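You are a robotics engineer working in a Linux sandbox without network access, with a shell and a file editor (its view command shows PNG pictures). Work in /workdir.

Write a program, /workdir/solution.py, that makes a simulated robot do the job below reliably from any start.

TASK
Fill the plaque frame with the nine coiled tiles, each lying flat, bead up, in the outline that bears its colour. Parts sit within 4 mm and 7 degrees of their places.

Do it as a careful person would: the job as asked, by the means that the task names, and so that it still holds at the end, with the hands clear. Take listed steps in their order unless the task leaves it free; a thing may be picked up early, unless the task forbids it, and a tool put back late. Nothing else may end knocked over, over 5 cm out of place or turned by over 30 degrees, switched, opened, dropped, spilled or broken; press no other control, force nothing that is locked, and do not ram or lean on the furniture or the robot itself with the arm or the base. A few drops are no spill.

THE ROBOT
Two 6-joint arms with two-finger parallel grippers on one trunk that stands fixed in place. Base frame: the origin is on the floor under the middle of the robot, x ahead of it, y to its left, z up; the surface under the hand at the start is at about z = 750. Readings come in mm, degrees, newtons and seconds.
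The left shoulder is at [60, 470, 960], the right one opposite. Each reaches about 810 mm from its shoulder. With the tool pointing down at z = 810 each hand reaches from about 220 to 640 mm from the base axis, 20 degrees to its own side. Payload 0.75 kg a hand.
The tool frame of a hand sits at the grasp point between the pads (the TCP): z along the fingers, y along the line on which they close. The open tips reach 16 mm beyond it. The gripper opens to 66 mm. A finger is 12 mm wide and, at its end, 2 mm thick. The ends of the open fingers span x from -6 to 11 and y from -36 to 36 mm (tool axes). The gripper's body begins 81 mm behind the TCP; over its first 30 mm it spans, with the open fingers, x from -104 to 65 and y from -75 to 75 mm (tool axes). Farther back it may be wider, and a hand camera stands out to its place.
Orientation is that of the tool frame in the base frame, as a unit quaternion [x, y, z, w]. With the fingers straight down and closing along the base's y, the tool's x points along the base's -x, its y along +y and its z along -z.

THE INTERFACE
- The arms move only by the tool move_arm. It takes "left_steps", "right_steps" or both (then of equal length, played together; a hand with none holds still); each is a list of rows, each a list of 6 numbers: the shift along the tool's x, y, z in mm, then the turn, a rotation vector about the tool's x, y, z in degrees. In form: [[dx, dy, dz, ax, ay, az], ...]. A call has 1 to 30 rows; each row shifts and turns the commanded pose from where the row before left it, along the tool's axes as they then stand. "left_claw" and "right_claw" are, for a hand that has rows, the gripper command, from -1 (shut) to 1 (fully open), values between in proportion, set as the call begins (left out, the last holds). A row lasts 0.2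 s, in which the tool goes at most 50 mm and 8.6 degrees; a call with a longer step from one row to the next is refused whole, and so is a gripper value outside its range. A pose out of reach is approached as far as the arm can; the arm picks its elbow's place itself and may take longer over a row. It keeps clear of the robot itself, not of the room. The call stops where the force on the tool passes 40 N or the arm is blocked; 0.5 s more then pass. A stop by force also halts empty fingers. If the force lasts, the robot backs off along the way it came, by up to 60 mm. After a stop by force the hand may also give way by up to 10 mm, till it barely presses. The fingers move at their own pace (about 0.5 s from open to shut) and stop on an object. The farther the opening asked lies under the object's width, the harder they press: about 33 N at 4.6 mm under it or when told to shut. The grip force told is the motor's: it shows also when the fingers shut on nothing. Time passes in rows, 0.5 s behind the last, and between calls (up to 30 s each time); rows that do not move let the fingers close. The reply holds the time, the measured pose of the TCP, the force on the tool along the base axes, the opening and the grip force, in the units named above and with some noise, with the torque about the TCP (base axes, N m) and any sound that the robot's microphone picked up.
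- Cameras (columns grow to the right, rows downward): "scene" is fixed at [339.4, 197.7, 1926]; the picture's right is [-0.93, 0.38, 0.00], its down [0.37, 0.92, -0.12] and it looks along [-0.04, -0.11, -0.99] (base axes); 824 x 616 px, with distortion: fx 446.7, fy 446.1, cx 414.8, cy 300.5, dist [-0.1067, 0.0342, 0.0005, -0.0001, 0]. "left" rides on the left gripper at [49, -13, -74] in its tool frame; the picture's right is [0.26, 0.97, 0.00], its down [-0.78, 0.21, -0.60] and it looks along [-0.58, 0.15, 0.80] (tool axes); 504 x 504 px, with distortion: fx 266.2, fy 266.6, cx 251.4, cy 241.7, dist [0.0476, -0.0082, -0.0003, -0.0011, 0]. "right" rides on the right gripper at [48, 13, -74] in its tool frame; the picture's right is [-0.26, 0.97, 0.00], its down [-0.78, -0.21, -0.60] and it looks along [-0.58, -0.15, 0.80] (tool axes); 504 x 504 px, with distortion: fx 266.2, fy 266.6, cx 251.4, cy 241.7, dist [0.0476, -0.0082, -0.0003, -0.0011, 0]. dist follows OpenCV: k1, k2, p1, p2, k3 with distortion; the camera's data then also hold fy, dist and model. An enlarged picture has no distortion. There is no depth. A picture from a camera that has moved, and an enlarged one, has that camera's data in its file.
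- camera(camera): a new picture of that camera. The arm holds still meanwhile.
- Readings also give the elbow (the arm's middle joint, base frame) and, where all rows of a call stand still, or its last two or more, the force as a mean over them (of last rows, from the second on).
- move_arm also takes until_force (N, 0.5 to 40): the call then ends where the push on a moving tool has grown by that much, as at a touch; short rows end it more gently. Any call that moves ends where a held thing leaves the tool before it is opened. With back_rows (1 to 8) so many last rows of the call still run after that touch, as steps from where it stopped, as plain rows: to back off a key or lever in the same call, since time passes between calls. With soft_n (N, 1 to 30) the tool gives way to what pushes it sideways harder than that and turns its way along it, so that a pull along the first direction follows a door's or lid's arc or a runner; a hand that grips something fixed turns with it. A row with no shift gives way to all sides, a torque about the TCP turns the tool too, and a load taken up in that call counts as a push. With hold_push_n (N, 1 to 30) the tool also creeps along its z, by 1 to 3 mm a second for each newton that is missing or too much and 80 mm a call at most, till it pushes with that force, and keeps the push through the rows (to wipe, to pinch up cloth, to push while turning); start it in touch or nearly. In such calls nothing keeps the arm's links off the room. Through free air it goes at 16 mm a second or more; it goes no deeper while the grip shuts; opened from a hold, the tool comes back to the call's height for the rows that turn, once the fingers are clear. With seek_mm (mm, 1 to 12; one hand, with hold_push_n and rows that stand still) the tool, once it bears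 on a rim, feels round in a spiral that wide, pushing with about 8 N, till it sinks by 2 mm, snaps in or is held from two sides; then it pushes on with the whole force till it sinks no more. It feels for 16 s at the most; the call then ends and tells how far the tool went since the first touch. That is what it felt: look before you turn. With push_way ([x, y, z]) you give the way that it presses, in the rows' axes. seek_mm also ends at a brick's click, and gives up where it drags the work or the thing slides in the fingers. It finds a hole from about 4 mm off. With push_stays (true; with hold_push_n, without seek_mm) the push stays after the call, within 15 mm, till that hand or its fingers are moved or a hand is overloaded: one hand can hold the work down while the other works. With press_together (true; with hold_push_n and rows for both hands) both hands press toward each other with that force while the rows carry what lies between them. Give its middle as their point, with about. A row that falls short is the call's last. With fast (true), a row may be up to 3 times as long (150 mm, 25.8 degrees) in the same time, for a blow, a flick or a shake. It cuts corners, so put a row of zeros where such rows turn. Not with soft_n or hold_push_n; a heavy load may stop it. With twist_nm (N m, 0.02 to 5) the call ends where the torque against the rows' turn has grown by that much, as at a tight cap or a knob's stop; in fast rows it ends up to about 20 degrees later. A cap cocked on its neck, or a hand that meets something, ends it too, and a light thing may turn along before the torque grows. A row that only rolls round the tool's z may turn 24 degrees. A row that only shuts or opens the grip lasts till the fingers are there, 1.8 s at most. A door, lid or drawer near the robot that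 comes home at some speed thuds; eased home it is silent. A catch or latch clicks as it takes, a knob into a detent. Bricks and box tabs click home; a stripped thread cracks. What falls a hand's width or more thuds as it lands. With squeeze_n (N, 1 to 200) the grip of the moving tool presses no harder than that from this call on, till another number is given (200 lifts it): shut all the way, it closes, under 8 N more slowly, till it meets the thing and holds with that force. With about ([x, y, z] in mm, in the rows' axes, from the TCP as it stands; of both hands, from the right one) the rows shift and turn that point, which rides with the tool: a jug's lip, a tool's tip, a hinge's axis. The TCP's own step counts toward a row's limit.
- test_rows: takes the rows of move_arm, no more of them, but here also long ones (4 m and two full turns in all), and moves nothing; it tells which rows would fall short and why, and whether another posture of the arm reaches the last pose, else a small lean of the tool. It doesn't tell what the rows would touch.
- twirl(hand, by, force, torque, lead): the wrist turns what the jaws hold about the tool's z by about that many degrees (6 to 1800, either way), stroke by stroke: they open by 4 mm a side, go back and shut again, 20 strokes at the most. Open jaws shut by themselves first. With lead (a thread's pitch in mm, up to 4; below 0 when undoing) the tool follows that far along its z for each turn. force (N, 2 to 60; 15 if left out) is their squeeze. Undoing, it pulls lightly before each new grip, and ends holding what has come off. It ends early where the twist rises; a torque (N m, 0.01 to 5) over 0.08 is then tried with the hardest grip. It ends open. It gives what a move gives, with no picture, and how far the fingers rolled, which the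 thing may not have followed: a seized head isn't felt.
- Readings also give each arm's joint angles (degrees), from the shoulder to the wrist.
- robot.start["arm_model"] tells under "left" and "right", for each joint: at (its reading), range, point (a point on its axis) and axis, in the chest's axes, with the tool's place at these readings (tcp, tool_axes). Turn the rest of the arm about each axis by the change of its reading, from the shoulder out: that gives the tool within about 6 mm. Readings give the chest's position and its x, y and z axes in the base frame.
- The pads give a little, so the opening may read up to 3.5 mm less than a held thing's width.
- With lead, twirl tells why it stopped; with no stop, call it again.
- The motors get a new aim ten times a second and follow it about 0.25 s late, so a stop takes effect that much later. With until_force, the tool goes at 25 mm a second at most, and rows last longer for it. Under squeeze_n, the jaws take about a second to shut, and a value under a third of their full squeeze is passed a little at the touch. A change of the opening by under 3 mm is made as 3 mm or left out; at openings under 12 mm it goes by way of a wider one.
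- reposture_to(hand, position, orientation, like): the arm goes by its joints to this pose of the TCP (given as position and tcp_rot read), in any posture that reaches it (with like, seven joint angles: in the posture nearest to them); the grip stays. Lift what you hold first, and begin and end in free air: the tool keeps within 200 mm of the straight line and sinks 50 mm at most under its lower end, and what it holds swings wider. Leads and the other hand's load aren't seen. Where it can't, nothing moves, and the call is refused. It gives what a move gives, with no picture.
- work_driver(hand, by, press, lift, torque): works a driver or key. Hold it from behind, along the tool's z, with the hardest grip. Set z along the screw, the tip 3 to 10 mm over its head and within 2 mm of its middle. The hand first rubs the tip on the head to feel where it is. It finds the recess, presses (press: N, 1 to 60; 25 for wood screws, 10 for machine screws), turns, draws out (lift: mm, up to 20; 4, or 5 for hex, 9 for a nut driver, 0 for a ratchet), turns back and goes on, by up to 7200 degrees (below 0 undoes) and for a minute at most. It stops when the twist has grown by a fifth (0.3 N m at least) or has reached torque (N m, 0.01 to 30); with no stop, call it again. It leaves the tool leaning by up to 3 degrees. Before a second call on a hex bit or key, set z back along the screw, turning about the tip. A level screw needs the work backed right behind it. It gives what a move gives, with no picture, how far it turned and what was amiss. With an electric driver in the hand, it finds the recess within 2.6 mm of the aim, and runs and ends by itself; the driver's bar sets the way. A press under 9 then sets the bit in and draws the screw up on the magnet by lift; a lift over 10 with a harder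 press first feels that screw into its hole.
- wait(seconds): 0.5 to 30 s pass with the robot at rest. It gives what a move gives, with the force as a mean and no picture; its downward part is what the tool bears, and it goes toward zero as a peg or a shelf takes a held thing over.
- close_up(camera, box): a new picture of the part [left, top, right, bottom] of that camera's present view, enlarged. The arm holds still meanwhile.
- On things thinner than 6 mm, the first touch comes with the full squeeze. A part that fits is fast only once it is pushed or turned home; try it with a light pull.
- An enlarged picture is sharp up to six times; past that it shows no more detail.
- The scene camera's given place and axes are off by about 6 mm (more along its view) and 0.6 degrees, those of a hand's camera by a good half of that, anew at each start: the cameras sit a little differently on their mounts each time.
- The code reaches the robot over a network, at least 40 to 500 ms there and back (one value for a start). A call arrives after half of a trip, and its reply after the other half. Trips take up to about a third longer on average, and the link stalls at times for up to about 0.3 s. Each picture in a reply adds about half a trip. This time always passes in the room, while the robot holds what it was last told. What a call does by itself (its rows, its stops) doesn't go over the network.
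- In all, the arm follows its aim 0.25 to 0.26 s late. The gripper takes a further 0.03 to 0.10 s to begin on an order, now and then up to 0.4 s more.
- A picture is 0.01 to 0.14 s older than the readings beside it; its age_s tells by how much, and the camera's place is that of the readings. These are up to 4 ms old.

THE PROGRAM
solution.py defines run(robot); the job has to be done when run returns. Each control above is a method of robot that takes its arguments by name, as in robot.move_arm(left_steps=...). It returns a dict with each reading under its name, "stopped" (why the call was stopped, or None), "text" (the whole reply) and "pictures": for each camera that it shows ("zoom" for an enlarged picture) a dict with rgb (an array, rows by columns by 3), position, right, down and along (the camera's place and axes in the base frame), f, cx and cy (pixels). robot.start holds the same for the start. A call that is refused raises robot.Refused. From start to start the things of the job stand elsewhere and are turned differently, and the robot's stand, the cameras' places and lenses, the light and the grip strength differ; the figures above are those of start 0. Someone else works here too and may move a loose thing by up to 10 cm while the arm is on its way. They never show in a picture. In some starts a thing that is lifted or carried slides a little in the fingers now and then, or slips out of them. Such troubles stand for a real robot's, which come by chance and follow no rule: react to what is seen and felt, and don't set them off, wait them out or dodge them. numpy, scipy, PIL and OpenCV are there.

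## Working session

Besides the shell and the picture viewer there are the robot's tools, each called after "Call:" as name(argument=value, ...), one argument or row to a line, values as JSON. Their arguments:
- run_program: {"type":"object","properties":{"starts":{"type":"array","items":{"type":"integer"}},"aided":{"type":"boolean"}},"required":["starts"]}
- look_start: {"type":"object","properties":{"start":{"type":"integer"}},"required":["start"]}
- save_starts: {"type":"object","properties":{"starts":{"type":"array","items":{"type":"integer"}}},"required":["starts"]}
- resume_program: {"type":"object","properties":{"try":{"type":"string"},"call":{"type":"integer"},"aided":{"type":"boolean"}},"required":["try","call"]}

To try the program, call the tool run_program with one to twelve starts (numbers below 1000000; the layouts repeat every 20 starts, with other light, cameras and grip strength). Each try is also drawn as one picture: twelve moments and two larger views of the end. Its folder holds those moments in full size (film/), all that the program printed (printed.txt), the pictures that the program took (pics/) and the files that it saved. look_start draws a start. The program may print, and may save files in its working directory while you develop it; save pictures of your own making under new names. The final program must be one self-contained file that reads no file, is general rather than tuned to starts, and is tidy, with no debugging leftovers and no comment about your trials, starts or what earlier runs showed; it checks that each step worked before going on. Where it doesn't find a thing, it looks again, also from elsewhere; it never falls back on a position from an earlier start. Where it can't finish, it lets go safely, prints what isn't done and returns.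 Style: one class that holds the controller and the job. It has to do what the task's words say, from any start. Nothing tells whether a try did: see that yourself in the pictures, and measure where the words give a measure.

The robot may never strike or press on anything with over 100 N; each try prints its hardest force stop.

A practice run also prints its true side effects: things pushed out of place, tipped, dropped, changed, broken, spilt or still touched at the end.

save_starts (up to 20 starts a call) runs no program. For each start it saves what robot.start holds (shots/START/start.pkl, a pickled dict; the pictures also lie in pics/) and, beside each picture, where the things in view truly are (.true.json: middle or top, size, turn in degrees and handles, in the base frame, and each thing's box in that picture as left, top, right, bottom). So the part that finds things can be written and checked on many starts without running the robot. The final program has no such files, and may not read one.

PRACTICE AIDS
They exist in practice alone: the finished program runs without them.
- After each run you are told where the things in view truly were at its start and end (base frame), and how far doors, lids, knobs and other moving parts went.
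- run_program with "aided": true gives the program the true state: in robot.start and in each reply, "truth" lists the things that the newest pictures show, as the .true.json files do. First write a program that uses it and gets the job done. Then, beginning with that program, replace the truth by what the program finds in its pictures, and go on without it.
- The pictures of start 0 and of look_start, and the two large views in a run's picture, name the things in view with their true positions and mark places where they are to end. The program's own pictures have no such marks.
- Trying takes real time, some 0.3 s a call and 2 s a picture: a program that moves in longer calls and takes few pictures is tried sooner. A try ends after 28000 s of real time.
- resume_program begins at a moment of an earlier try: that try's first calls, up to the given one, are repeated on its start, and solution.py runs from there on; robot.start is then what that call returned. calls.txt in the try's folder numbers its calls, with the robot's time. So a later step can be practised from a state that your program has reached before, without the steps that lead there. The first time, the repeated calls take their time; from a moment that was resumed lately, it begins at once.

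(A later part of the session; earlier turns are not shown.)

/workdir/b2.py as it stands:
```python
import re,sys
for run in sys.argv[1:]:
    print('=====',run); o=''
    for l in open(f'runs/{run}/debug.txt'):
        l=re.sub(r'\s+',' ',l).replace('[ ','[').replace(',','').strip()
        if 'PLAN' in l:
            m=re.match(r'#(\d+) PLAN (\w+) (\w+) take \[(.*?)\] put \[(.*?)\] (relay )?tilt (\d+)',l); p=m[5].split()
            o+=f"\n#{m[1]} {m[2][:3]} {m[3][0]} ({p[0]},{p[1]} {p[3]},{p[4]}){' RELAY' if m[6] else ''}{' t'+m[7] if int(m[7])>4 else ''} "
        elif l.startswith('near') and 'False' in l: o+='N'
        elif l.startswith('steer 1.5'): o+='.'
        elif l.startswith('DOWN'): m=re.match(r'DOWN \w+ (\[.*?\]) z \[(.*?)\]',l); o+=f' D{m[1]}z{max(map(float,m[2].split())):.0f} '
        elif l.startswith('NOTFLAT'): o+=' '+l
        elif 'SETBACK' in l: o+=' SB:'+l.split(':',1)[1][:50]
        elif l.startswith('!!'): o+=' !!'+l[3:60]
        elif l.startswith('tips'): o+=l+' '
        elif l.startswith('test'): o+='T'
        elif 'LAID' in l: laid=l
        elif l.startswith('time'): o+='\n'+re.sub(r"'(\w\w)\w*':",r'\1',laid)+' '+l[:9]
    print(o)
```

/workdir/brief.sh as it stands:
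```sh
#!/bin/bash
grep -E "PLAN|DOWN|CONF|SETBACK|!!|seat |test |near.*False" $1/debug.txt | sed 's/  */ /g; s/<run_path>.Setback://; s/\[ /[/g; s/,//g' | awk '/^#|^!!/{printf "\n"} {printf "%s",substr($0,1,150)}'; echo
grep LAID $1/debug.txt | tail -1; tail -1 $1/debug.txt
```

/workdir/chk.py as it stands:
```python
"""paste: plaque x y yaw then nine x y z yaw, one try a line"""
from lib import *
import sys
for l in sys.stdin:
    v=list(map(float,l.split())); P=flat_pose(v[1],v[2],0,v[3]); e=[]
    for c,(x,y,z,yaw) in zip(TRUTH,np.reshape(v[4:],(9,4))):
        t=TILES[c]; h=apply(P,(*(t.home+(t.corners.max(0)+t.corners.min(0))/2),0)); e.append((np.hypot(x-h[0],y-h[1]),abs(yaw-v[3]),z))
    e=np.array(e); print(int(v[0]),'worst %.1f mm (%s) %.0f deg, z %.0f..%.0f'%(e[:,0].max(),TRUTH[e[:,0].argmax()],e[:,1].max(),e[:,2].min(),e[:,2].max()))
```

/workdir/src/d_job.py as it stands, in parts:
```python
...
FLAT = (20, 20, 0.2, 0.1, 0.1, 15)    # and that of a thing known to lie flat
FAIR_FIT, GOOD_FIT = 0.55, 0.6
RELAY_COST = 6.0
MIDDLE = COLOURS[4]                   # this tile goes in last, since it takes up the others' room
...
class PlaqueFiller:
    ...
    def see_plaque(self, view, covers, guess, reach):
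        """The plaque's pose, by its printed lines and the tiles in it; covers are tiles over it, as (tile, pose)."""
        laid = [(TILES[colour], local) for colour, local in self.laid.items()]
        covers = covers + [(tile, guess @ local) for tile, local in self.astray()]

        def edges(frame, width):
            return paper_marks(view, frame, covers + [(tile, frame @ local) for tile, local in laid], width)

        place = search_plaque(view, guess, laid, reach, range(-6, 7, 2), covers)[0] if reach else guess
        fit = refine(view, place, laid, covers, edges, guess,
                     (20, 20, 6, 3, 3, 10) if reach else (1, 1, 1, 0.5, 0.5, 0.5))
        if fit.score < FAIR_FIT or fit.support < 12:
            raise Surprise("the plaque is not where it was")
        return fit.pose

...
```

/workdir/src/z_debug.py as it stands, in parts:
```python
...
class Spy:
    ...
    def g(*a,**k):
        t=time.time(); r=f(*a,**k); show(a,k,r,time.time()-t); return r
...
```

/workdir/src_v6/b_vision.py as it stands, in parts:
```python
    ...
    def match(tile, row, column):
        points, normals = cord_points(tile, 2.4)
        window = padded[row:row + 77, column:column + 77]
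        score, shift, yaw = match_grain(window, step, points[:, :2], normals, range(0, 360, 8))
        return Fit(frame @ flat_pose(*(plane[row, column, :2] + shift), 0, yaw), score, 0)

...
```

Call:
run_program(
  starts=[54,55,56,57,58,59],
)

```text
start 54: the program ran to its end; ended at 758 s after 427 calls; force stops 0; side effects: none; picture: runs/037_start54/film.png
truly, at the start (base frame, mm): plaque frame middle [324.0, 136.0, 758.0], turned -84.0 degrees; coiled tile middle [382.0, 577.0, 770.0], turned 13.0 degrees; coiled tile middle [276.0, -301.0, 770.0], turned -122.0 degrees; coiled tile middle [397.0, 306.0, 770.0], turned -166.0 degrees; coiled tile middle [407.0, -59.0, 770.0], turned -4.0 degrees; coiled tile middle [262.0, 548.0, 770.0], turned 41.0 degrees; coiled tile middle [407.0, -320.0, 770.0], turned -116.0 degrees; coiled tile middle [248.0, 413.0, 770.0], turned 48.0 degrees; coiled tile middle [245.0, -127.0, 770.0], turned -135.0 degrees; coiled tile middle [378.0, 424.0, 770.0], turned 142.0 degrees; fully wound handle middle [535.0, -255.0, 754.0], turned -22.0 degrees; tile board middle [326.0, -172.0, 754.0], turned -88.0 degrees; loose twine end middle [523.0, -441.0, 752.0]; black ribbon middle [467.0, 151.0, 751.0], its own corners [[447.0, 361.0, 751.0], [447.0, -52.0, 751.0], [517.0, -127.0, 751.0], [488.0, 452.0, 751.0]], 100% lying open; woven basket middle [680.0, -140.0, 804.0], turned -8.0 degrees; bare cardboard frame middle [530.0, 125.0, 752.0], turned -95.0 degrees
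truly, at the end (base frame, mm): plaque frame middle [326.0, 136.0, 758.0], turned -83.0 degrees; coiled tile middle [277.0, 190.0, 770.0], turned -83.0 degrees; coiled tile middle [283.0, 131.0, 770.0], turned -83.0 degrees; coiled tile middle [290.0, 71.0, 771.0], turned -83.0 degrees; coiled tile middle [317.0, 195.0, 771.0], turned -83.0 degrees; coiled tile middle [326.0, 135.0, 770.0], turned -83.0 degrees; coiled tile middle [333.0, 76.0, 771.0], turned -83.0 degrees; coiled tile middle [362.0, 198.0, 771.0], turned -83.0 degrees; coiled tile middle [370.0, 140.0, 770.0], turned -83.0 degrees; coiled tile middle [375.0, 83.0, 770.0], turned -83.0 degrees; lining cloth middle [-129.0, -959.0, 766.0], its own corners [[-289.0, -1079.0, 766.0], [10.0, -1092.0, 767.0], [26.0, -848.0, 766.0], [-272.0, -836.0, 766.0]], 100% lying open
truly, parts that move: loaded glue stick slides from -28 (shut) to 72 (open) mm: 0 at the start, 0 to 0 on the way, 0 at the end; glue gun trigger turns from 0 (shut) to 20 (open) degrees: -0 at the start, -0 to -0 on the way, -0 at the end; wire stand turns from 105 (shut) to 0 (open) degrees: 0 at the start, 0 to 0 on the way, 0 at the end
All nine tiles lie in their outlines.

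start 55: the program ran to its end; ended at 831 s after 423 calls; force stops 0; side effects: none; picture: runs/037_start55/film.png
truly, at the start (base frame, mm): plaque frame middle [314.0, 84.0, 758.0], turned -89.0 degrees; coiled tile middle [359.0, 551.0, 770.0], turned -64.0 degrees; coiled tile middle [299.0, -381.0, 770.0], turned 170.0 degrees; coiled tile middle [401.0, 253.0, 770.0], turned 19.0 degrees; coiled tile middle [414.0, -197.0, 770.0], turned -67.0 degrees; coiled tile middle [247.0, 501.0, 770.0], turned -1.0 degrees; coiled tile middle [304.0, -275.0, 770.0], turned -76.0 degrees; coiled tile middle [263.0, 293.0, 770.0], turned 132.0 degrees; coiled tile middle [397.0, -344.0, 770.0], turned -71.0 degrees; coiled tile middle [371.0, 411.0, 770.0], turned 75.0 degrees; tile board middle [336.0, -221.0, 754.0], turned -90.0 degrees; black ribbon middle [467.0, 102.0, 751.0], its own corners [[447.0, 312.0, 751.0], [447.0, -102.0, 751.0], [517.0, -177.0, 751.0], [488.0, 402.0, 751.0]], 100% lying open; bare cardboard frame middle [535.0, -55.0, 752.0], turned -82.0 degrees; bare cardboard frame middle [530.0, 75.0, 752.0], turned -95.0 degrees; fully wound handle middle [535.0, -305.0, 754.0], turned -22.0 degrees; twine rosette middle [615.0, -60.0, 753.0], turned -90.0 degrees
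truly, at the end (base frame, mm): plaque frame middle [315.0, 85.0, 758.0], turned -89.0 degrees; coiled tile middle [272.0, 144.0, 771.0], turned -89.0 degrees; coiled tile middle [271.0, 84.0, 770.0], turned -89.0 degrees; coiled tile middle [272.0, 25.0, 771.0], turned -89.0 degrees; coiled tile middle [314.0, 145.0, 770.0], turned -89.0 degrees; coiled tile middle [316.0, 84.0, 771.0], turned -88.0 degrees; coiled tile middle [316.0, 26.0, 770.0], turned -89.0 degrees; coiled tile middle [358.0, 144.0, 770.0], turned -89.0 degrees; coiled tile middle [359.0, 84.0, 770.0], turned -89.0 degrees; coiled tile middle [358.0, 27.0, 770.0], turned -89.0 degrees; lining cloth middle [-128.0, -1009.0, 766.0], its own corners [[-288.0, -1129.0, 766.0], [10.0, -1142.0, 767.0], [27.0, -898.0, 766.0], [-272.0, -886.0, 766.0]], 100% lying open
truly, parts that move: loaded glue stick slides from -28 (shut) to 72 (open) mm: 0 at the start, 0 to 0 on the way, 0 at the end; glue gun trigger turns from 0 (shut) to 20 (open) degrees: -0 at the start, -0 to -0 on the way, -0 at the end; wire stand turns from 105 (shut) to 0 (open) degrees: 0 at the start, 0 to 0 on the way, 0 at the end
Setback: the plaque is not where it was.
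Setback: the left arm was stopped (out of reach).
All nine tiles lie in their outlines.

start 56: the program ran to its end; ended at 634 s after 403 calls; force stops 0; side effects: none; picture: runs/037_start56/film.png
truly, at the start (base frame, mm): plaque frame middle [354.0, 234.0, 758.0], turned -85.0 degrees; coiled tile middle [376.0, 710.0, 768.0], turned 121.0 degrees; coiled tile middle [303.0, -104.0, 770.0], turned 11.0 degrees; coiled tile middle [395.0, 424.0, 770.0], turned -14.0 degrees; coiled tile middle [415.0, -15.0, 770.0], turned -36.0 degrees; coiled tile middle [277.0, 658.0, 770.0], turned -87.0 degrees; coiled tile middle [385.0, -188.0, 770.0], turned -98.0 degrees; coiled tile middle [250.0, 486.0, 770.0], turned -1.0 degrees; coiled tile middle [226.0, 0.0, 770.0], turned 167.0 degrees; coiled tile middle [414.0, 521.0, 770.0], turned 24.0 degrees; tile board middle [327.0, -62.0, 754.0], turned -87.0 degrees; loaded glue stick middle [625.0, 349.0, 883.0], slid to 0.0 (shut -28.0, open 72.0); black ribbon middle [467.0, 252.0, 751.0], its own corners [[447.0, 462.0, 751.0], [447.0, 48.0, 751.0], [517.0, -27.0, 751.0], [488.0, 552.0, 751.0]], 100% lying open; glue gun middle [640.0, 281.0, 827.0], turned -78.0 degrees; bare cardboard frame middle [530.0, 225.0, 752.0], turned -95.0 degrees; glue gun trigger middle [636.0, 301.0, 809.0], turned to -0.0 degrees (shut 0.0, open 20.0)
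truly, at the end (base frame, mm): plaque frame middle [350.0, 238.0, 758.0], turned -86.0 degrees; coiled tile middle [304.0, 293.0, 771.0], turned -86.0 degrees; coiled tile middle [307.0, 235.0, 771.0], turned -86.0 degrees; coiled tile middle [312.0, 175.0, 770.0], turned -86.0 degrees; coiled tile middle [346.0, 296.0, 771.0], turned -87.0 degrees; coiled tile middle [351.0, 238.0, 771.0], turned -86.0 degrees; coiled tile middle [355.0, 178.0, 771.0], turned -86.0 degrees; coiled tile middle [390.0, 298.0, 770.0], turned -86.0 degrees; coiled tile middle [395.0, 240.0, 770.0], turned -86.0 degrees; coiled tile middle [398.0, 183.0, 770.0], turned -86.0 degrees; lining cloth middle [-128.0, -859.0, 766.0], its own corners [[-288.0, -979.0, 766.0], [10.0, -992.0, 767.0], [27.0, -748.0, 766.0], [-272.0, -736.0, 766.0]], 100% lying open; sewing desk lid middle [346.0, -911.0, 759.0], turned to -0.0 degrees (shut 0.0, open 100.0); bead jar middle [50.0, -1080.0, 813.0], turned -90.0 degrees; tile board middle [325.0, 538.0, 754.0], turned -90.0 degrees
truly, parts that move: loaded glue stick slides from -28 (shut) to 72 (open) mm: 0 at the start, 0 to 0 on the way, 0 at the end; glue gun trigger turns from 0 (shut) to 20 (open) degrees: -0 at the start, -0 to -0 on the way, -0 at the end; sewing desk lid turns from 0 (shut) to 100 (open) degrees: -0 at the start, -0 to -0 on the way, -0 at the end; wire stand turns from 105 (shut) to 0 (open) degrees: 0 at the start, 0 to 0 on the way, 0 at the end
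Setback: the brown tile is not where it was.
All nine tiles lie in their outlines.

start 57: the program ran to its end; ended at 610 s after 381 calls; force stops 0; side effects: none; picture: runs/037_start57/film.png
truly, at the start (base frame, mm): plaque frame middle [325.0, 164.0, 758.0], turned -93.0 degrees; coiled tile middle [241.0, 485.0, 770.0], turned -6.0 degrees; coiled tile middle [229.0, -316.0, 770.0], turned -95.0 degrees; coiled tile middle [371.0, 334.0, 770.0], turned 62.0 degrees; coiled tile middle [386.0, -22.0, 770.0], turned -72.0 degrees; coiled tile middle [265.0, 606.0, 770.0], turned 33.0 degrees; coiled tile middle [325.0, -312.0, 770.0], turned -91.0 degrees; coiled tile middle [244.0, 398.0, 770.0], turned 79.0 degrees; coiled tile middle [259.0, -154.0, 770.0], turned -169.0 degrees; coiled tile middle [380.0, 458.0, 770.0], turned 95.0 degrees; fully wound handle middle [535.0, -255.0, 754.0], turned -22.0 degrees; loose twine end middle [523.0, -440.0, 752.0]; black ribbon middle [467.0, 152.0, 751.0], its own corners [[447.0, 362.0, 751.0], [447.0, -52.0, 751.0], [517.0, -127.0, 751.0], [488.0, 452.0, 751.0]], 100% lying open; bare cardboard frame middle [535.0, -5.0, 752.0], turned -82.0 degrees; bare cardboard frame middle [530.0, 125.0, 752.0], turned -95.0 degrees; tile board middle [318.0, -159.0, 754.0], turned -86.0 degrees
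truly, at the end (base frame, mm): plaque frame middle [325.0, 166.0, 758.0], turned -93.0 degrees; coiled tile middle [287.0, 228.0, 771.0], turned -93.0 degrees; coiled tile middle [282.0, 168.0, 770.0], turned -93.0 degrees; coiled tile middle [279.0, 109.0, 770.0], turned -93.0 degrees; coiled tile middle [328.0, 226.0, 771.0], turned -93.0 degrees; coiled tile middle [326.0, 166.0, 771.0], turned -94.0 degrees; coiled tile middle [320.0, 107.0, 771.0], turned -93.0 degrees; coiled tile middle [373.0, 221.0, 770.0], turned -93.0 degrees; coiled tile middle [369.0, 163.0, 770.0], turned -93.0 degrees; coiled tile middle [365.0, 105.0, 770.0], turned -93.0 degrees; lining cloth middle [-128.0, -959.0, 766.0], its own corners [[-288.0, -1079.0, 766.0], [10.0, -1092.0, 767.0], [27.0, -848.0, 766.0], [-272.0, -836.0, 766.0]], 100% lying open
truly, parts that move: sewing desk lid turns from 0 (shut) to 100 (open) degrees: -0 at the start, -0 to -0 on the way, -0 at the end; loaded glue stick slides from -28 (shut) to 72 (open) mm: 0 at the start, 0 to 0 on the way, 0 at the end; glue gun trigger turns from 0 (shut) to 20 (open) degrees: -0 at the start, -0 to -0 on the way, -0 at the end; wire stand turns from 105 (shut) to 0 (open) degrees: 0 at the start, 0 to 0 on the way, 0 at the end
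All nine tiles lie in their outlines.

start 58: the program ran to its end; ended at 662 s after 386 calls; force stops 0; side effects: none; picture: runs/037_start58/film.png
truly, at the start (base frame, mm): plaque frame middle [378.0, 33.0, 758.0], turned -86.0 degrees; coiled tile middle [461.0, 505.0, 772.0], turned 179.0 degrees; coiled tile middle [361.0, -400.0, 770.0], turned 73.0 degrees; coiled tile middle [438.0, 242.0, 770.0], turned -179.0 degrees; coiled tile middle [339.0, -146.0, 770.0], turned 9.0 degrees; coiled tile middle [311.0, 485.0, 770.0], turned 117.0 degrees; coiled tile middle [455.0, -424.0, 770.0], turned -15.0 degrees; coiled tile middle [296.0, 258.0, 770.0], turned -131.0 degrees; coiled tile middle [285.0, -257.0, 769.0], turned 162.0 degrees; coiled tile middle [416.0, 346.0, 770.0], turned 93.0 degrees; flat glue brush middle [545.0, 570.0, 755.0], turned -92.0 degrees; flat paint brush middle [600.0, 580.0, 755.0], turned -86.0 degrees; bare cardboard vase middle [615.0, 420.0, 825.0], turned -90.0 degrees; tile board middle [364.0, 353.0, 754.0], turned -91.0 degrees; tile board middle [384.0, -292.0, 754.0], turned -93.0 degrees; red paint pot middle [700.0, 530.0, 773.0], turned -90.0 degrees
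truly, at the end (base frame, mm): plaque frame middle [380.0, 36.0, 758.0], turned -86.0 degrees; coiled tile middle [335.0, 92.0, 770.0], turned -86.0 degrees; coiled tile middle [336.0, 34.0, 771.0], turned -86.0 degrees; coiled tile middle [340.0, -26.0, 770.0], turned -86.0 degrees; coiled tile middle [374.0, 96.0, 771.0], turned -86.0 degrees; coiled tile middle [380.0, 36.0, 771.0], turned -87.0 degrees; coiled tile middle [382.0, -23.0, 771.0], turned -86.0 degrees; coiled tile middle [420.0, 96.0, 770.0], turned -86.0 degrees; coiled tile middle [423.0, 40.0, 770.0], turned -86.0 degrees; coiled tile middle [426.0, -19.0, 770.0], turned -86.0 degrees; lining cloth middle [-78.0, -1059.0, 766.0], its own corners [[-238.0, -1179.0, 766.0], [60.0, -1192.0, 767.0], [77.0, -948.0, 766.0], [-222.0, -936.0, 766.0]], 100% lying open
truly, parts that move: loaded glue stick slides from -28 (shut) to 72 (open) mm: 0 at the start, 0 to 0 on the way, 0 at the end; glue gun trigger turns from 0 (shut) to 20 (open) degrees: -0 at the start, -0 to -0 on the way, -0 at the end; wire stand turns from 105 (shut) to 0 (open) degrees: 0 at the start, 0 to 0 on the way, 0 at the end
Setback: the plaque is not where it was.
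All nine tiles lie in their outlines.

start 59: the program ran to its end; ended at 643 s after 397 calls; force stops 0; side effects: none; picture: runs/037_start59/film.png
truly, at the start (base frame, mm): plaque frame middle [477.0, 255.0, 758.0], turned -88.0 degrees; coiled tile middle [541.0, 687.0, 770.0], turned 78.0 degrees; coiled tile middle [412.0, -106.0, 770.0], turned -68.0 degrees; coiled tile middle [506.0, 439.0, 770.0], turned -101.0 degrees; coiled tile middle [489.0, 52.0, 770.0], turned -52.0 degrees; coiled tile middle [422.0, 682.0, 770.0], turned -69.0 degrees; coiled tile middle [509.0, -188.0, 770.0], turned -177.0 degrees; coiled tile middle [389.0, 457.0, 770.0], turned -94.0 degrees; coiled tile middle [370.0, 44.0, 769.0], turned 100.0 degrees; coiled tile middle [550.0, 533.0, 770.0], turned 35.0 degrees; tile board middle [473.0, -75.0, 754.0], turned -89.0 degrees; black ribbon middle [617.0, 252.0, 751.0], its own corners [[597.0, 462.0, 751.0], [597.0, 48.0, 751.0], [667.0, -27.0, 751.0], [638.0, 552.0, 751.0]], 100% lying open; bare cardboard frame middle [680.0, 225.0, 752.0], turned -95.0 degrees; bare cardboard frame middle [685.0, 95.0, 752.0], turned -82.0 degrees; fully wound handle middle [685.0, -155.0, 754.0], turned -22.0 degrees; tile board middle [459.0, 544.0, 754.0], turned -91.0 degrees
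truly, at the end (base frame, mm): plaque frame middle [479.0, 255.0, 758.0], turned -89.0 degrees; coiled tile middle [436.0, 313.0, 771.0], turned -89.0 degrees; coiled tile middle [437.0, 254.0, 770.0], turned -90.0 degrees; coiled tile middle [437.0, 195.0, 770.0], turned -89.0 degrees; coiled tile middle [478.0, 314.0, 771.0], turned -89.0 degrees; coiled tile middle [479.0, 254.0, 770.0], turned -89.0 degrees; coiled tile middle [481.0, 195.0, 771.0], turned -88.0 degrees; coiled tile middle [522.0, 312.0, 771.0], turned -88.0 degrees; coiled tile middle [523.0, 254.0, 771.0], turned -89.0 degrees; coiled tile middle [523.0, 198.0, 771.0], turned -89.0 degrees; lining cloth middle [22.0, -859.0, 766.0], its own corners [[-138.0, -979.0, 766.0], [160.0, -992.0, 767.0], [177.0, -748.0, 766.0], [-122.0, -736.0, 766.0]], 100% lying open; bead jar middle [200.0, -1080.0, 813.0], turned -90.0 degrees; sewing desk top drawer middle [75.0, -890.0, 645.0], slid to 0.0 (shut 0.0, open 340.0); bead bowl middle [70.0, -1100.0, 792.0], turned -90.0 degrees; sponge middle [-70.0, -1060.0, 782.0]
truly, parts that move: sewing desk top drawer slides from 0 (shut) to 340 (open) mm: 0 at the start, 0 to 0 on the way, 0 at the end; loaded glue stick slides from -28 (shut) to 72 (open) mm: 0 at the start, 0 to 0 on the way, 0 at the end; wire stand turns from 105 (shut) to 0 (open) degrees: 0 at the start, 0 to 0 on the way, 0 at the end; sewing desk lid turns from 0 (shut) to 100 (open) degrees: -0 at the start, -0 to -0 on the way, -0 at the end
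All nine tiles lie in their outlines.
```

```bash
cd /workdir && python3 chk.py <<'E'
54 326 136 -83 277 190 770 -83 283 131 770 -83 290 71 771 -83 317 195 771 -83 326 135 770 -83 333 76 771 -83 362 198 771 -83 370 140 770 -83 375 83 770 -83
55 315 85 -89 272 144 771 -89 271 84 770 -89 272 25 771 -89 314 145 770 -89 316 84 771 -88 316 26 770 -89 358 144 770 -89 359 84 770 -89 358 27 770 -89
56 350 238 -86 304 293 771 -86 307 235 771 -86 312 175 770 -86 346 296 771 -87 351 238 771 -86 355 178 771 -86 390 298 770 -86 395 240 770 -86 398 183 770 -86
57 325 166 -93 287 228 771 -93 282 168 770 -93 279 109 770 -93 328 226 771 -93 326 166 771 -94 320 107 771 -93 373 221 770 -93 369 163 770 -93 365 105 770 -93
58 380 36 -86 335 92 770 -86 336 34 771 -86 340 -26 770 -86 374 96 771 -86 380 36 771 -87 382 -23 771 -86 420 96 770 -86 423 40 770 -86 426 -19 770 -86
59 479 255 -89 436 313 771 -89 437 254 770 -90 437 195 770 -89 478 314 771 -89 479 254 770 -89 481 195 771 -88 522 312 771 -88 523 254 771 -89 523 198 771 -89
E
python3 b2.py 037_start55 037_start56 037_start58 | cut -c1-200
python3 - <<'E'
import re,glob,numpy as np
np.set_printoptions(precision=1,suppress=True,linewidth=200)
num=r'-?\d+\.?\d*(?:e-?\d+)?'
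rows=[]
for f in sorted(glob.glob('runs/037_start*/debug.txt')):
    e=g=None
    for l in open(f):
        t=l.strip()
        if t.startswith('ease'): e=list(map(float,re.findall(num,l)))
        elif t.startswith('grip 38') and e: g=list(map(float,re.findall(num,l)))[2:5]
        elif t.startswith('lift') and g: v=list(map(float,re.findall(num,l))); rows.append((e[0],e[1],e[4],np.hypot(*e[7:9]),np.hypot(*g[:2]),v[0],v[1])); e=g=None
A=np.array(rows); print(len(A),'eased',A[:,0].sum()); print('jump',np.percentile(A[:,4],[50,75,90,95,100])); print('lift tang',np.percentile(np.abs(A[:,6]),[50,90,100]),'rad',np.percentile(np.abs(A[:,5]),[50,90,100])); print(A[A[:,0]>0])
E
```

```text
54 worst 2.1 mm (white) 0 deg, z 770..771
55 worst 2.2 mm (beige) 1 deg, z 770..771
56 worst 2.8 mm (pink) 1 deg, z 770..771
57 worst 2.5 mm (beige) 1 deg, z 770..771
58 worst 2.5 mm (blue) 1 deg, z 770..771
59 worst 2.6 mm (white) 1 deg, z 770..771
===== 037_start55
tips [-2.35 0.4 2.67] 0.79 tips [1.17 -5.79 3.67] 0.58 
#30 gre l (283,12 0,0) NN. D[-1.5 1. -0.7]z2 
#63 bei l (372,136 0,0) .. D[2.4 0.2 0.1]z1 
#100 pin l (373,9 0,0) .. D[-3.3 -2.3 0.4]z2 
#136 bro l (283,140 0,0) t12 . D[0.2 1.4 -0.4]z1 
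#163 blu r (258,-79 0,0) RELAY N
#188 blu l (321,139 -3,-8) N. D[-1.6 -0.5 -0. ]z1 
#217 whi r (321,15 -1,-8) .. D[-2.7 -1.7 0.5]z2 
#253 pur r (257,-82 0,0) RELAY 
#277 pur l (367,75 5,-6) . D[-1.8 -0.7 -0.7]z1 
#306 yel r (279,74 14,-5) N SB: the plaque is not where it was
#340 yel r (279,74 15,3) NN. D[-1. -0.7 0.2]z-0 
#372 red l (326,77 0,0) N SB: the left arm was stopped (out of reach)
#387 red l (328,74 0,0) N. D[-1.5 -0.5 -0.2]z2 
#421 LAID {gr [0.7 -1.1 0.0] be [-1.2 0.7 0.0] pi [0.8 0.7 0.2] br [-0.7 -1.2 -0.4] bl [-1.2 0.3 -0.1] wh [0.8 1.0 -0.2] pu [0.9 0.7 0.1] ye [1.3 -1.4 -0.0] re [0.8 0.7 0.5]} known 9 time 930.
===== 037_start56
tips [-1.38 0.89 4. ] 0.76 tips [-0.69 2.46 -0.67] 0.28 tips [-0.89 2.26 -0.67] 0.36 tips [-0.69 2.26 -0.33] 0.47 tips [-0.69 2.26 -0.33] 0.56 
#53 gre l (325,175 0,0) N. D[-2.3 1.9 -0.1]z1 
#84 bei l (409,299 0,0) . D[0.4 -2.3 -0.1]z2 
#112 pin l (419,181 -7,-5) . D[-2.4 -1.8 0.4]z1 
#138 bro l (318,299 0,0) t13  SB: the brown tile is not where it was
#152 bro l (319,303 0,0) N. D[0.9 2.2 0.1]z2 
#184 blu l (358,309 -14,-6) . D[1.2 -0.8 -0.5]z1 
#224 pur l (408,253 -21,-6) t15 . D[1. -0.8 -0.2]z1 
#259 yel r (294,0 0,0) RELAY N
#286 yel l (316,237 0,0) . D[-0.6 -0. -0.2]z1 
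#315 whi r (294,1 0,0) RELAY 
#338 whi l (365,181 0,0) . D[-2.4 1. -0.2]z1 
#368 red l (364,243 0,0) . D[-0.6 0.1 -0.5]z1 
#401 LAID {gr [0.9 -0.6 -0.1] be [-0.8 0.9 -0.0] pi [1.0 0.8 0.2] br [0.3 -1.3 0.1] bl [0.2 0.0 -1.0] pu [0.5 0.9 -0.1] ye [-0.2 -1.3 0.0] wh [0.9 1.1 0.0] re [-0.3 0.1 -0.5]} known 9 time 755.
===== 037_start58
tips [-1.58 -0.49 1.67] 0.77 tips [5.7 -3.84 -1. ] 0.82 
#35 gre l (341,-22 -2,-8) NN. D[-0.1 1.9 -0.3]z2 
#71 bei l (429,104 0,0) . D[1.6 -3. -0.4]z-0 
#101 pin l (436,-17 -20,-9) N. D[0.7 0.8 0.4]z5 
#132 bro l (338,99 6,-5) t17 . D[2.7 2.5 -0.2]z2 
#160 blu r (304,-122 0,0) RELAY 
#187 blu l (376,101 12,-27)  SB: the plaque is not where it was
#218 blu l (376,103 7,-28) N. D[3.4 0.8 0.7]z6 
#250 pur r (424,43 9,-20) t13 NN. D[0.2 -0.1 -0.2]z2 
#284 yel r (341,40 8,-1) N.. D[0.6 0.6 0. ]z2 
#323 whi r (387,-19 2,-8) . D[-2. 1.4 -0.1]z2 
#351 red l (389,42 0,0) . D[1.4 0.2 -0.3]z1 
#384 LAID {gr [1.1 -1.2 -0.0] be [-0.7 0.5 0.0] pi [0.9 1.1 0.2] br [-0.2 -1.3 0.2] bl [-0.9 -2.2 -0.0] pu [-1.1 0.6 -0.1] ye [0.8 -1.2 -0.0] wh [1.0 -0.6 0.1] re [0.2 -0.5 -0.9]} known 9 time 808.
54 eased 9.0
jump [ 2.2  4.9  8.3  9.3 10.3]
lift tang [1.3 2.9 4.4] rad [2.4 4.6 6.5]
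[[ 1.   0.9  0.9  0.1 10.3  2.2 -2. ]
 [ 1.  -1.2 -1.   0.1  8.8  0.9  0.7]
 [ 1.  -1.8 -0.5  0.2  5.   0.1  1.6]
 [ 1.   0.9  0.6  0.1  5.6  3.4 -0.9]
 [ 1.   1.4  1.3  0.2  7.2  3.2 -3.1]
 [ 1.  -1.  -0.6  0.1  9.3  2.1  1.1]
 [ 1.   1.   1.2  0.5  9.5  2.3  0.7]
 [ 1.  -0.8 -1.1  0.2  9.3  2.9  1.7]
 [ 1.  -0.3 -1.5  0.1  3.4  3.4  2. ]]
```

```bash
cd /workdir && for s in 55 56 58; do echo == $s; grep -B7 -A3 "SETBACK" runs/037_start$s/debug.txt | sed 's/  */ /g' | cut -c1-330; done; grep -A14 "^#372 PLAN" runs/037_start55/debug.txt | sed 's/  */ /g' | cut -c1-400
```

```text
== 55
 search_plaque 0.20 [2.39 1.23 0. 0. 0. 2. ]
 #317 plaque score 0.59 sup 294 [328.76 77.24 759.36 -1.04 0.46 -89.23] moved [ 2.4 1.05 1.36 -1.04 0.47 0.1 ]
 learn right miss [-2.4 -1.05 -1.36 1.04 -0.47 -0.1 ] -> [-0.82 -1.07 -0.54 0.3 -0.18 0.01] E [ 0.3 1. -0.5 -3.2 -0.1 0.9 7.9 -8.4 0.3 -0.4 0.1 0. ]
 near 35 False [-3.19 -4.93 -5.37 0.07 2.95 1.83]
 #319 held yellow score 0.77 sup 75 bead [ 1.08 -0.61 11.34] turned [-0. 0. 0.02] 0.3
 search_plaque 0.21 [0. 0. 0. 0. 0. 0.]
 #319 plaque score 0.54 sup 312 [327.13 77.38 758.59 -0.36 -0.04 -89.26] moved [-0.06 0.12 0.05 -0.06 -0.22 0.09]
#319 SETBACK <run_path>.Surprise: the plaque is not where it was
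 lift [ 2.31 -2.09 31.7 ]
 search_plaque 0.89 [ 0. 0. 0. 0. 0. -0.]
 #325 plaque score 0.94 sup 136 [326.38 76.2 757.95 -0.04 -0.01 -89.33] moved [ 0.01 0.01 -0.05 -0.04 -0.01 0. ]
--
 near 45 False [ 13.82 -11.48 -0.71 1.42 0.14 -1.57]
 #376 fit_tile red score 0.86 sup 114 [259.91 495.02 758.39 -0.39 -3.32 -0.51] moved [ 0.09 1.78 0.84 0.3 -0.95 0.41]
 learn left miss [ 0.42 -2.45 -2.42 0.95 2.45 -0.82] -> [ 0.32 -1.11 -1.34 0.91 1.88 -0.41] E [ 0.6 0.5 -0.2 0.2 -0.6 -1.2 8.1 -9. -1.9 0.1 0. 0. ]
 near 45 True [ 2.36 -0.82 -1.29 -0.34 0.87 -0.7 ]
 steer 30 [-0.29 -1.37 -0.27 -0.11 0.31 -0.03]
 steer 17 [-1.3 0.59 -0.01 0.06 0.31 -0.03]
 #379 fit_tile red score 0.82 sup 112 [258.94 494.03 757.92 0.18 -2.22 -1.13] moved [-1.07 0.36 0.6 0.55 0.52 -0.19]
#380 SETBACK <run_path>.Setback: the left arm was stopped (out of reach)
 lift [-0.42 -1.5 54.79]
 search_plaque 0.89 [ 0. 0. 0. 0. 0. -0.]
 #386 plaque score 0.96 sup 112 [326.35 76.16 757.95 -0.04 -0.01 -89.33] moved [ 0. -0. -0.05 -0.04 -0.01 -0. ]
== 56
 #137 fit_tile pink score 0.81 sup 142 [419.56 179.6 757.99 -0. 0. -85.2 ] moved [-0.71 1.34 -0.01 -0. 0. 0.46]
 PLQ [ 0.9 0.4 -0.3]
#137 LAID {'green': [1.0, -0.7, -0.0], 'beige': [-1.0, 0.8, 0.1], 'pink': [0.8, 0.8, 0.2]} known 9
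 seat brown [1.48 1.51 0. ] room 2.73
#138 PLAN brown left take [392, 717, 784, -13, -1, 44] put [318, 299, 785, 0, 0, -92] tilt 13
 #140 fit_tile brown score 0.14 sup 103 [384.43 747.14 767.6 -12.35 1.76 99.56] moved [ -7.81 38.61 9.47 0.21 -1.86 -21.13]
 #140 fit_tile brown score 0.48 sup 74 [421.06 762.33 756.44 0.15 1.49 116.21] moved [28.82 53.81 -1.68 0.09 1.5 -4.69]
#140 SETBACK <run_path>.Surprise: the brown tile is not where it was
 lift [-0.91 -1.74 25.01]
 search_plaque 0.91 [0. 0. 0. 0. 0. 0.]
 #144 plaque score 0.91 sup 248 [367.33 240.03 758.06 0.06 -0.02 -85.44] moved [ 0.01 0.02 0.06 0.06 -0.02 -0. ]
== 58
 grip 0 10.1 [ 0.69 -1.04 0.56 -0.09 -0.2 0.22]
 lift [ 4.8 -1.57 73.69]
 seat blue [ 1.07 -0.38 0.08] room 2.09
 #199 held blue score 0.66 sup 33 bead [-0.77 0.98 8.33] turned [ 0.07 0.01 -0.13] 0.3
 #199 held blue score 0.73 sup 33 bead [-0.88 0.17 8.1 ] turned [-3.8 1.06 -2.55] 8
 search_plaque 0.15 [3.59 0.22 0. 0. 0. 0. ]
 #199 plaque score 0.54 sup 160 [388.16 42.9 758.63 -0.17 -1.14 -86.51] moved [ 2.11 0.11 0.63 -0.16 -1.14 -0.01]
#199 SETBACK <run_path>.Surprise: the plaque is not where it was
 lift [ 0.73 0.67 33.03]
 search_plaque 0.86 [0. 0. 0. 0. 0. 0.]
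 #203 plaque score 0.96 sup 187 [386.04 42.79 758.04 -0.13 0. -86.5 ] moved [-0. 0. 0.04 -0.13 0. 0. ]
#372 PLAN red left take [260, 490, 783, 1, -1, -97] put [326, 77, 785, 0, 0, -123] tilt 1
 #374 fit_tile red score 0.87 sup 118 [248.26 502.73 759.58 -0.56 -1.48 0.31] moved [-12.06 10.16 3.6 -1.12 -0.61 1.66]
 learn left miss [ 12.06 -10.16 -3.6 1.12 0.61 -1.66] -> [ 0.5 -0.67 -1.58 1.25 1.49 -0.43] E [ 0.5 0.3 -0.3 0.4 -0.9 -1. 5.6 -7.8 -1.6 0. -0. 0. ]
 near 45 False [ 13.82 -11.48 -0.71 1.42 0.14 -1.57]
 #376 fit_tile red score 0.86 sup 114 [259.91 495.02 758.39 -0.39 -3.32 -0.51] moved [ 0.09 1.78 0.84 0.3 -0.95 0.41]
 learn left miss [ 0.42 -2.45 -2.42 0.95 2.45 -0.82] -> [ 0.32 -1.11 -1.34 0.91 1.88 -0.41] E [ 0.6 0.5 -0.2 0.2 -0.6 -1.2 8.1 -9. -1.9 0.1 0. 0. ]
 near 45 True [ 2.36 -0.82 -1.29 -0.34 0.87 -0.7 ]
 steer 30 [-0.29 -1.37 -0.27 -0.11 0.31 -0.03]
 steer 17 [-1.3 0.59 -0.01 0.06 0.31 -0.03]
 #379 fit_tile red score 0.82 sup 112 [258.94 494.03 757.92 0.18 -2.22 -1.13] moved [-1.07 0.36 0.6 0.55 0.52 -0.19]
#380 SETBACK <run_path>.Setback: the left arm was stopped (out of reach)
 lift [-0.42 -1.5 54.79]
 search_plaque 0.89 [ 0. 0. 0. 0. 0. -0.]
 #386 plaque score 0.96 sup 112 [326.35 76.16 757.95 -0.04 -0.01 -89.33] moved [ 0. -0. -0.05 -0.04 -0.01 -0. ]
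 #386 fit_tile green score 0.87 sup 128 [280.33 14.44 758. -0. -0. -89.25] moved [-0. -0. -0. -0. -0. 0.]
```

```bash
cd /workdir && python3 - <<'E'
import re,glob,numpy as np
np.set_printoptions(precision=2,suppress=True,linewidth=200)
for f in sorted(glob.glob('runs/027_start*/debug.txt')+glob.glob('runs/037_start*/debug.txt')):
    S={'left':[],'right':[]}; last=None; arm=None
    for l in open(f):
        if 'PLAN' in l: arm='left' if ' left ' in l else 'right'
        m=re.match(r'\s*#(\d+) held',l)
        if m: last=m[1]
        m=re.match(r'\s*#(\d+) plaque score ([\d.]+) sup (\d+)',l)
        if m and m[1]==last: S[arm].append(float(m[2]))
    print(f[9:16],*[(a[0],len(v),np.percentile(v,[0,25,50,100])) for a,v in S.items() if v])
E
ls runs/037_start55/pics | grep right.png | tr '\n' ' '
```

```text
start38 ('l', 19, array([0.71, 0.78, 0.91, 0.96])) ('r', 9, array([0.62, 0.64, 0.71, 0.76]))
start39 ('l', 21, array([0.77, 0.81, 0.86, 0.95]))
start40 ('l', 19, array([0.77, 0.85, 0.87, 0.95])) ('r', 6, array([0.84, 0.84, 0.85, 0.87]))
start41 ('l', 26, array([0.71, 0.79, 0.83, 0.95])) ('r', 5, array([0.77, 0.77, 0.81, 0.85]))
start42 ('l', 24, array([0.73, 0.83, 0.86, 0.91]))
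start43 ('l', 21, array([0.81, 0.84, 0.86, 0.95]))
start44 ('l', 24, array([0.75, 0.8 , 0.82, 0.96]))
start45 ('l', 21, array([0.7 , 0.81, 0.86, 0.95]))
start46 ('l', 24, array([0.72, 0.81, 0.83, 0.96]))
start47 ('l', 13, array([0.76, 0.83, 0.91, 0.95])) ('r', 14, array([0.62, 0.74, 0.83, 0.86]))
start54 ('l', 23, array([0.75, 0.81, 0.83, 0.94]))
start55 ('l', 21, array([0.75, 0.83, 0.88, 0.97])) ('r', 9, array([0.54, 0.59, 0.63, 0.74]))
start56 ('l', 19, array([0.72, 0.79, 0.84, 0.94]))
start57 ('l', 23, array([0.75, 0.8 , 0.82, 0.96]))
start58 ('l', 16, array([0.54, 0.74, 0.84, 0.96])) ('r', 10, array([0.62, 0.64, 0.76, 0.83]))
start59 ('l', 25, array([0.77, 0.83, 0.88, 0.96]))
000_right.png 016_right.png 019_right.png 021_right.png 024_right.png 198_right.png 200_right.png 204_right.png 257_right.png 260_right.png 266_right.png 269_right.png 275_right.png 278_right.png 282_right.png 288_right.png 295_right.png 298_right.png 351_right.png 354_right.png 360_right.png 362_right.png 386_right.png 388_right.png 391_right.png 397_right.png 399_right.png 403_right.png 407_right.png 414_right.png 
```

```bash
cd /workdir && grep -A5 "!! SHIFT" runs/028_start*/debug.txt | grep "plaque score\|SHIFT\|SETBACK" | sed 's/  */ /g' | cut -c1-220; echo; grep -B1 "plaque is not where" runs/02[3-9]_*/debug.txt runs/03*/debug.txt | grep "plaque score" | sed 's/  */ /g' | cut -c1-220
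```

```text
runs/028_start12/debug.txt:!! SHIFT (40, -70, 0, 8)
runs/028_start12/debug.txt- #123 plaque score 0.32 sup 92 [291.32 75.44 756.24 -8.42 -3.29 -65.68] moved [-20.24 -18.29 -1.76 -8.69 -2.51 10.41]
runs/028_start12/debug.txt-#123 SETBACK <run_path>.Surprise: the plaque is not where it was
runs/028_start12/debug.txt:!! SHIFT (-15, 20, 0, -4)
runs/028_start12/debug.txt- #332 plaque score 0.86 sup 183 [380.36 138.87 757.54 0.2 0.48 -84.65] moved [-18.71 -16.76 -0.46 0.22 0.47 4.06]
runs/028_start12/debug.txt:!! SHIFT (-60, 70, 0, -15)
runs/028_start12/debug.txt- #582 plaque score 0.01 sup 380 [473.72 184.62 756.4 -0.78 -1.64 -99.25] moved [ 27.23 -21.15 -1.6 -0.78 -1.63 0.56]
runs/028_start19/debug.txt:!! SHIFT (40, -70, 0, 8)
runs/028_start19/debug.txt- #124 plaque score 0.05 sup 112 [362.84 241.49 757.38 -1.61 0.12 -84.86] moved [-40.68 27.16 -0.62 -1.61 0.05 -4.71]
runs/028_start19/debug.txt-#124 SETBACK <run_path>.Surprise: the plaque is not where it was
runs/028_start19/debug.txt:!! SHIFT (-15, 20, 0, -4)
runs/028_start19/debug.txt- #266 plaque score 0.86 sup 203 [473.8 255.53 757.26 -0.07 0.72 -88.21] moved [-18.84 -15.63 -0.74 -0.04 0.72 4.1 ]
runs/028_start19/debug.txt:!! SHIFT (-60, 70, 0, -15)
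runs/028_start19/debug.txt- #549 plaque score 0.02 sup 394 [546.25 280.5 759.96 0.48 -0.32 -98.47] moved [ 7.3 -36.48 1.96 0.47 -0.34 5.79]

runs/025_start10/debug.txt- #702 plaque score 0.57 sup 9 [333.81 186.71 757.63 0.3 -0.28 -89.48] moved [ 0.29 0.02 0.21 0.03 -0.01 0.03]
runs/025_start6/debug.txt- #1052 plaque score 0.24 sup 328 [383.35 121.17 767.42 -3. 4.33 -86.41] moved [ -6.93 -42.71 9.42 -3.01 4.32 -0.32]
runs/025_start6/debug.txt- #1089 plaque score 0.29 sup 242 [389.09 122.68 768.28 -2.13 -2.45 -85.74] moved [ -1.19 -41.2 10.28 -2.13 -2.44 0.34]
runs/025_start6/debug.txt- #1274 plaque score 0.09 sup 720 [434.39 162.78 773.77 0.47 9.14 -96.07] moved [44.12 -1.07 15.77 -0.32 9.16 -9.94]
runs/025_start6/debug.txt- #1280 plaque score 0.07 sup 730 [435.18 161.57 772.56 -0.31 8.31 -95.96] moved [44.91 -2.28 14.56 -1.02 8.27 -9.84]
runs/025_start6/debug.txt- #1286 plaque score 0.08 sup 736 [434.66 162.34 773.51 0.45 9.11 -95.94] moved [44.4 -1.52 15.51 -0.33 9.13 -9.82]
runs/025_start6/debug.txt- #1292 plaque score 0.07 sup 730 [432.47 162.9 772.67 -0.12 8.08 -95.99] moved [42.21 -0.95 14.67 -0.82 8.05 -9.88]
runs/025_start6/debug.txt- #1298 plaque score 0.06 sup 751 [430.02 163.39 772.83 -0.06 8.24 -95.77] moved [39.75 -0.46 14.83 -0.75 8.22 -9.66]
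runs/025_start6/debug.txt- #1304 plaque score 0.07 sup 731 [435.17 161.69 772.18 -0.62 8.31 -96.07] moved [44.91 -2.16 14.18 -1.34 8.24 -9.95]
runs/026_start10/debug.txt- #209 plaque score 0.43 sup 213 [335.89 183.05 755.95 0.39 -0.42 -89.91] moved [ 0.48 -2.9 -0.58 0.62 -0.14 -0.21]
runs/026_start6/debug.txt- #728 plaque score 0.49 sup 479 [393.77 167.28 757.81 -0.12 -0.02 -86.32] moved [ 0.93 0.56 -0.19 -0.12 -0.02 -0.24]
runs/028_start12/debug.txt- #123 plaque score 0.32 sup 92 [291.32 75.44 756.24 -8.42 -3.29 -65.68] moved [-20.24 -18.29 -1.76 -8.69 -2.51 10.41]
runs/028_start12/debug.txt- #582 plaque score 0.01 sup 380 [473.72 184.62 756.4 -0.78 -1.64 -99.25] moved [ 27.23 -21.15 -1.6 -0.78 -1.63 0.56]
runs/028_start19/debug.txt- #124 plaque score 0.05 sup 112 [362.84 241.49 757.38 -1.61 0.12 -84.86] moved [-40.68 27.16 -0.62 -1.61 0.05 -4.71]
runs/028_start19/debug.txt- #549 plaque score 0.02 sup 394 [546.25 280.5 759.96 0.48 -0.32 -98.47] moved [ 7.3 -36.48 1.96 0.47 -0.34 5.79]
runs/029_start1/debug.txt- #711 plaque score 0.55 sup 509 [444.59 82.49 757.46 -0.01 -0.3 -89.41] moved [ 0.1 -0.17 0.24 -0. 0.01 0. ]
runs/037_start55/debug.txt- #319 plaque score 0.54 sup 312 [327.13 77.38 758.59 -0.36 -0.04 -89.26] moved [-0.06 0.12 0.05 -0.06 -0.22 0.09]
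runs/037_start58/debug.txt- #199 plaque score 0.54 sup 160 [388.16 42.9 758.63 -0.17 -1.14 -86.51] moved [ 2.11 0.11 0.63 -0.16 -1.14 -0.01]
```

```bash
cd /workdir && python3 - <<'E'
p='src/d_job.py'; s=open(p).read()
s=s.replace('FAIR_FIT, GOOD_FIT = 0.55, 0.6\n','POOR_FIT, FAIR_FIT, GOOD_FIT = 0.47, 0.55, 0.6\n')
s=s.replace('if fit.score < FAIR_FIT or fit.support < 12:','if fit.score < POOR_FIT or fit.support < 12:')
open(p,'w').write(s)
E
cp -r src src_v7 && ./build.sh final && cp solution.py final_v7.py && md5sum solution.py && awk 'length>120' solution.py | wc -l && grep -c "dbg\|pickle\|open(\|truth" solution.py; diff final_v6.py solution.py
```

```text
1590 solution.py
1edd8852110f2b85baa173aae4cbb975  solution.py
0
0
903c903
< FAIR_FIT, GOOD_FIT = 0.55, 0.6
---
> POOR_FIT, FAIR_FIT, GOOD_FIT = 0.47, 0.55, 0.6
906a907
> MOST_TWIST = np.array([0.9, np.inf, np.inf, 0.9, np.inf, np.inf])    # of the joints that swing the hand sideways
1120a1122,1128
>     def ease(self, arm):
>         """Takes back most of a sideways push, so that the hand does not spring aside when it lets go."""
>         aim = solve_joints(arm.chain, arm.command, arm.joints)
>         eased = np.clip(aim, arm.joints - MOST_TWIST, arm.joints + MOST_TWIST)
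>         if (eased != aim).any():
>             self.follow(arm, route(arm.chain, arm.command, forward(arm.chain, eased)[0]))
> 
1371c1379
<         if fit.score < FAIR_FIT or fit.support < 12:
---
>         if fit.score < POOR_FIT or fit.support < 12:
1513a1522
>             self.ease(arm)
```

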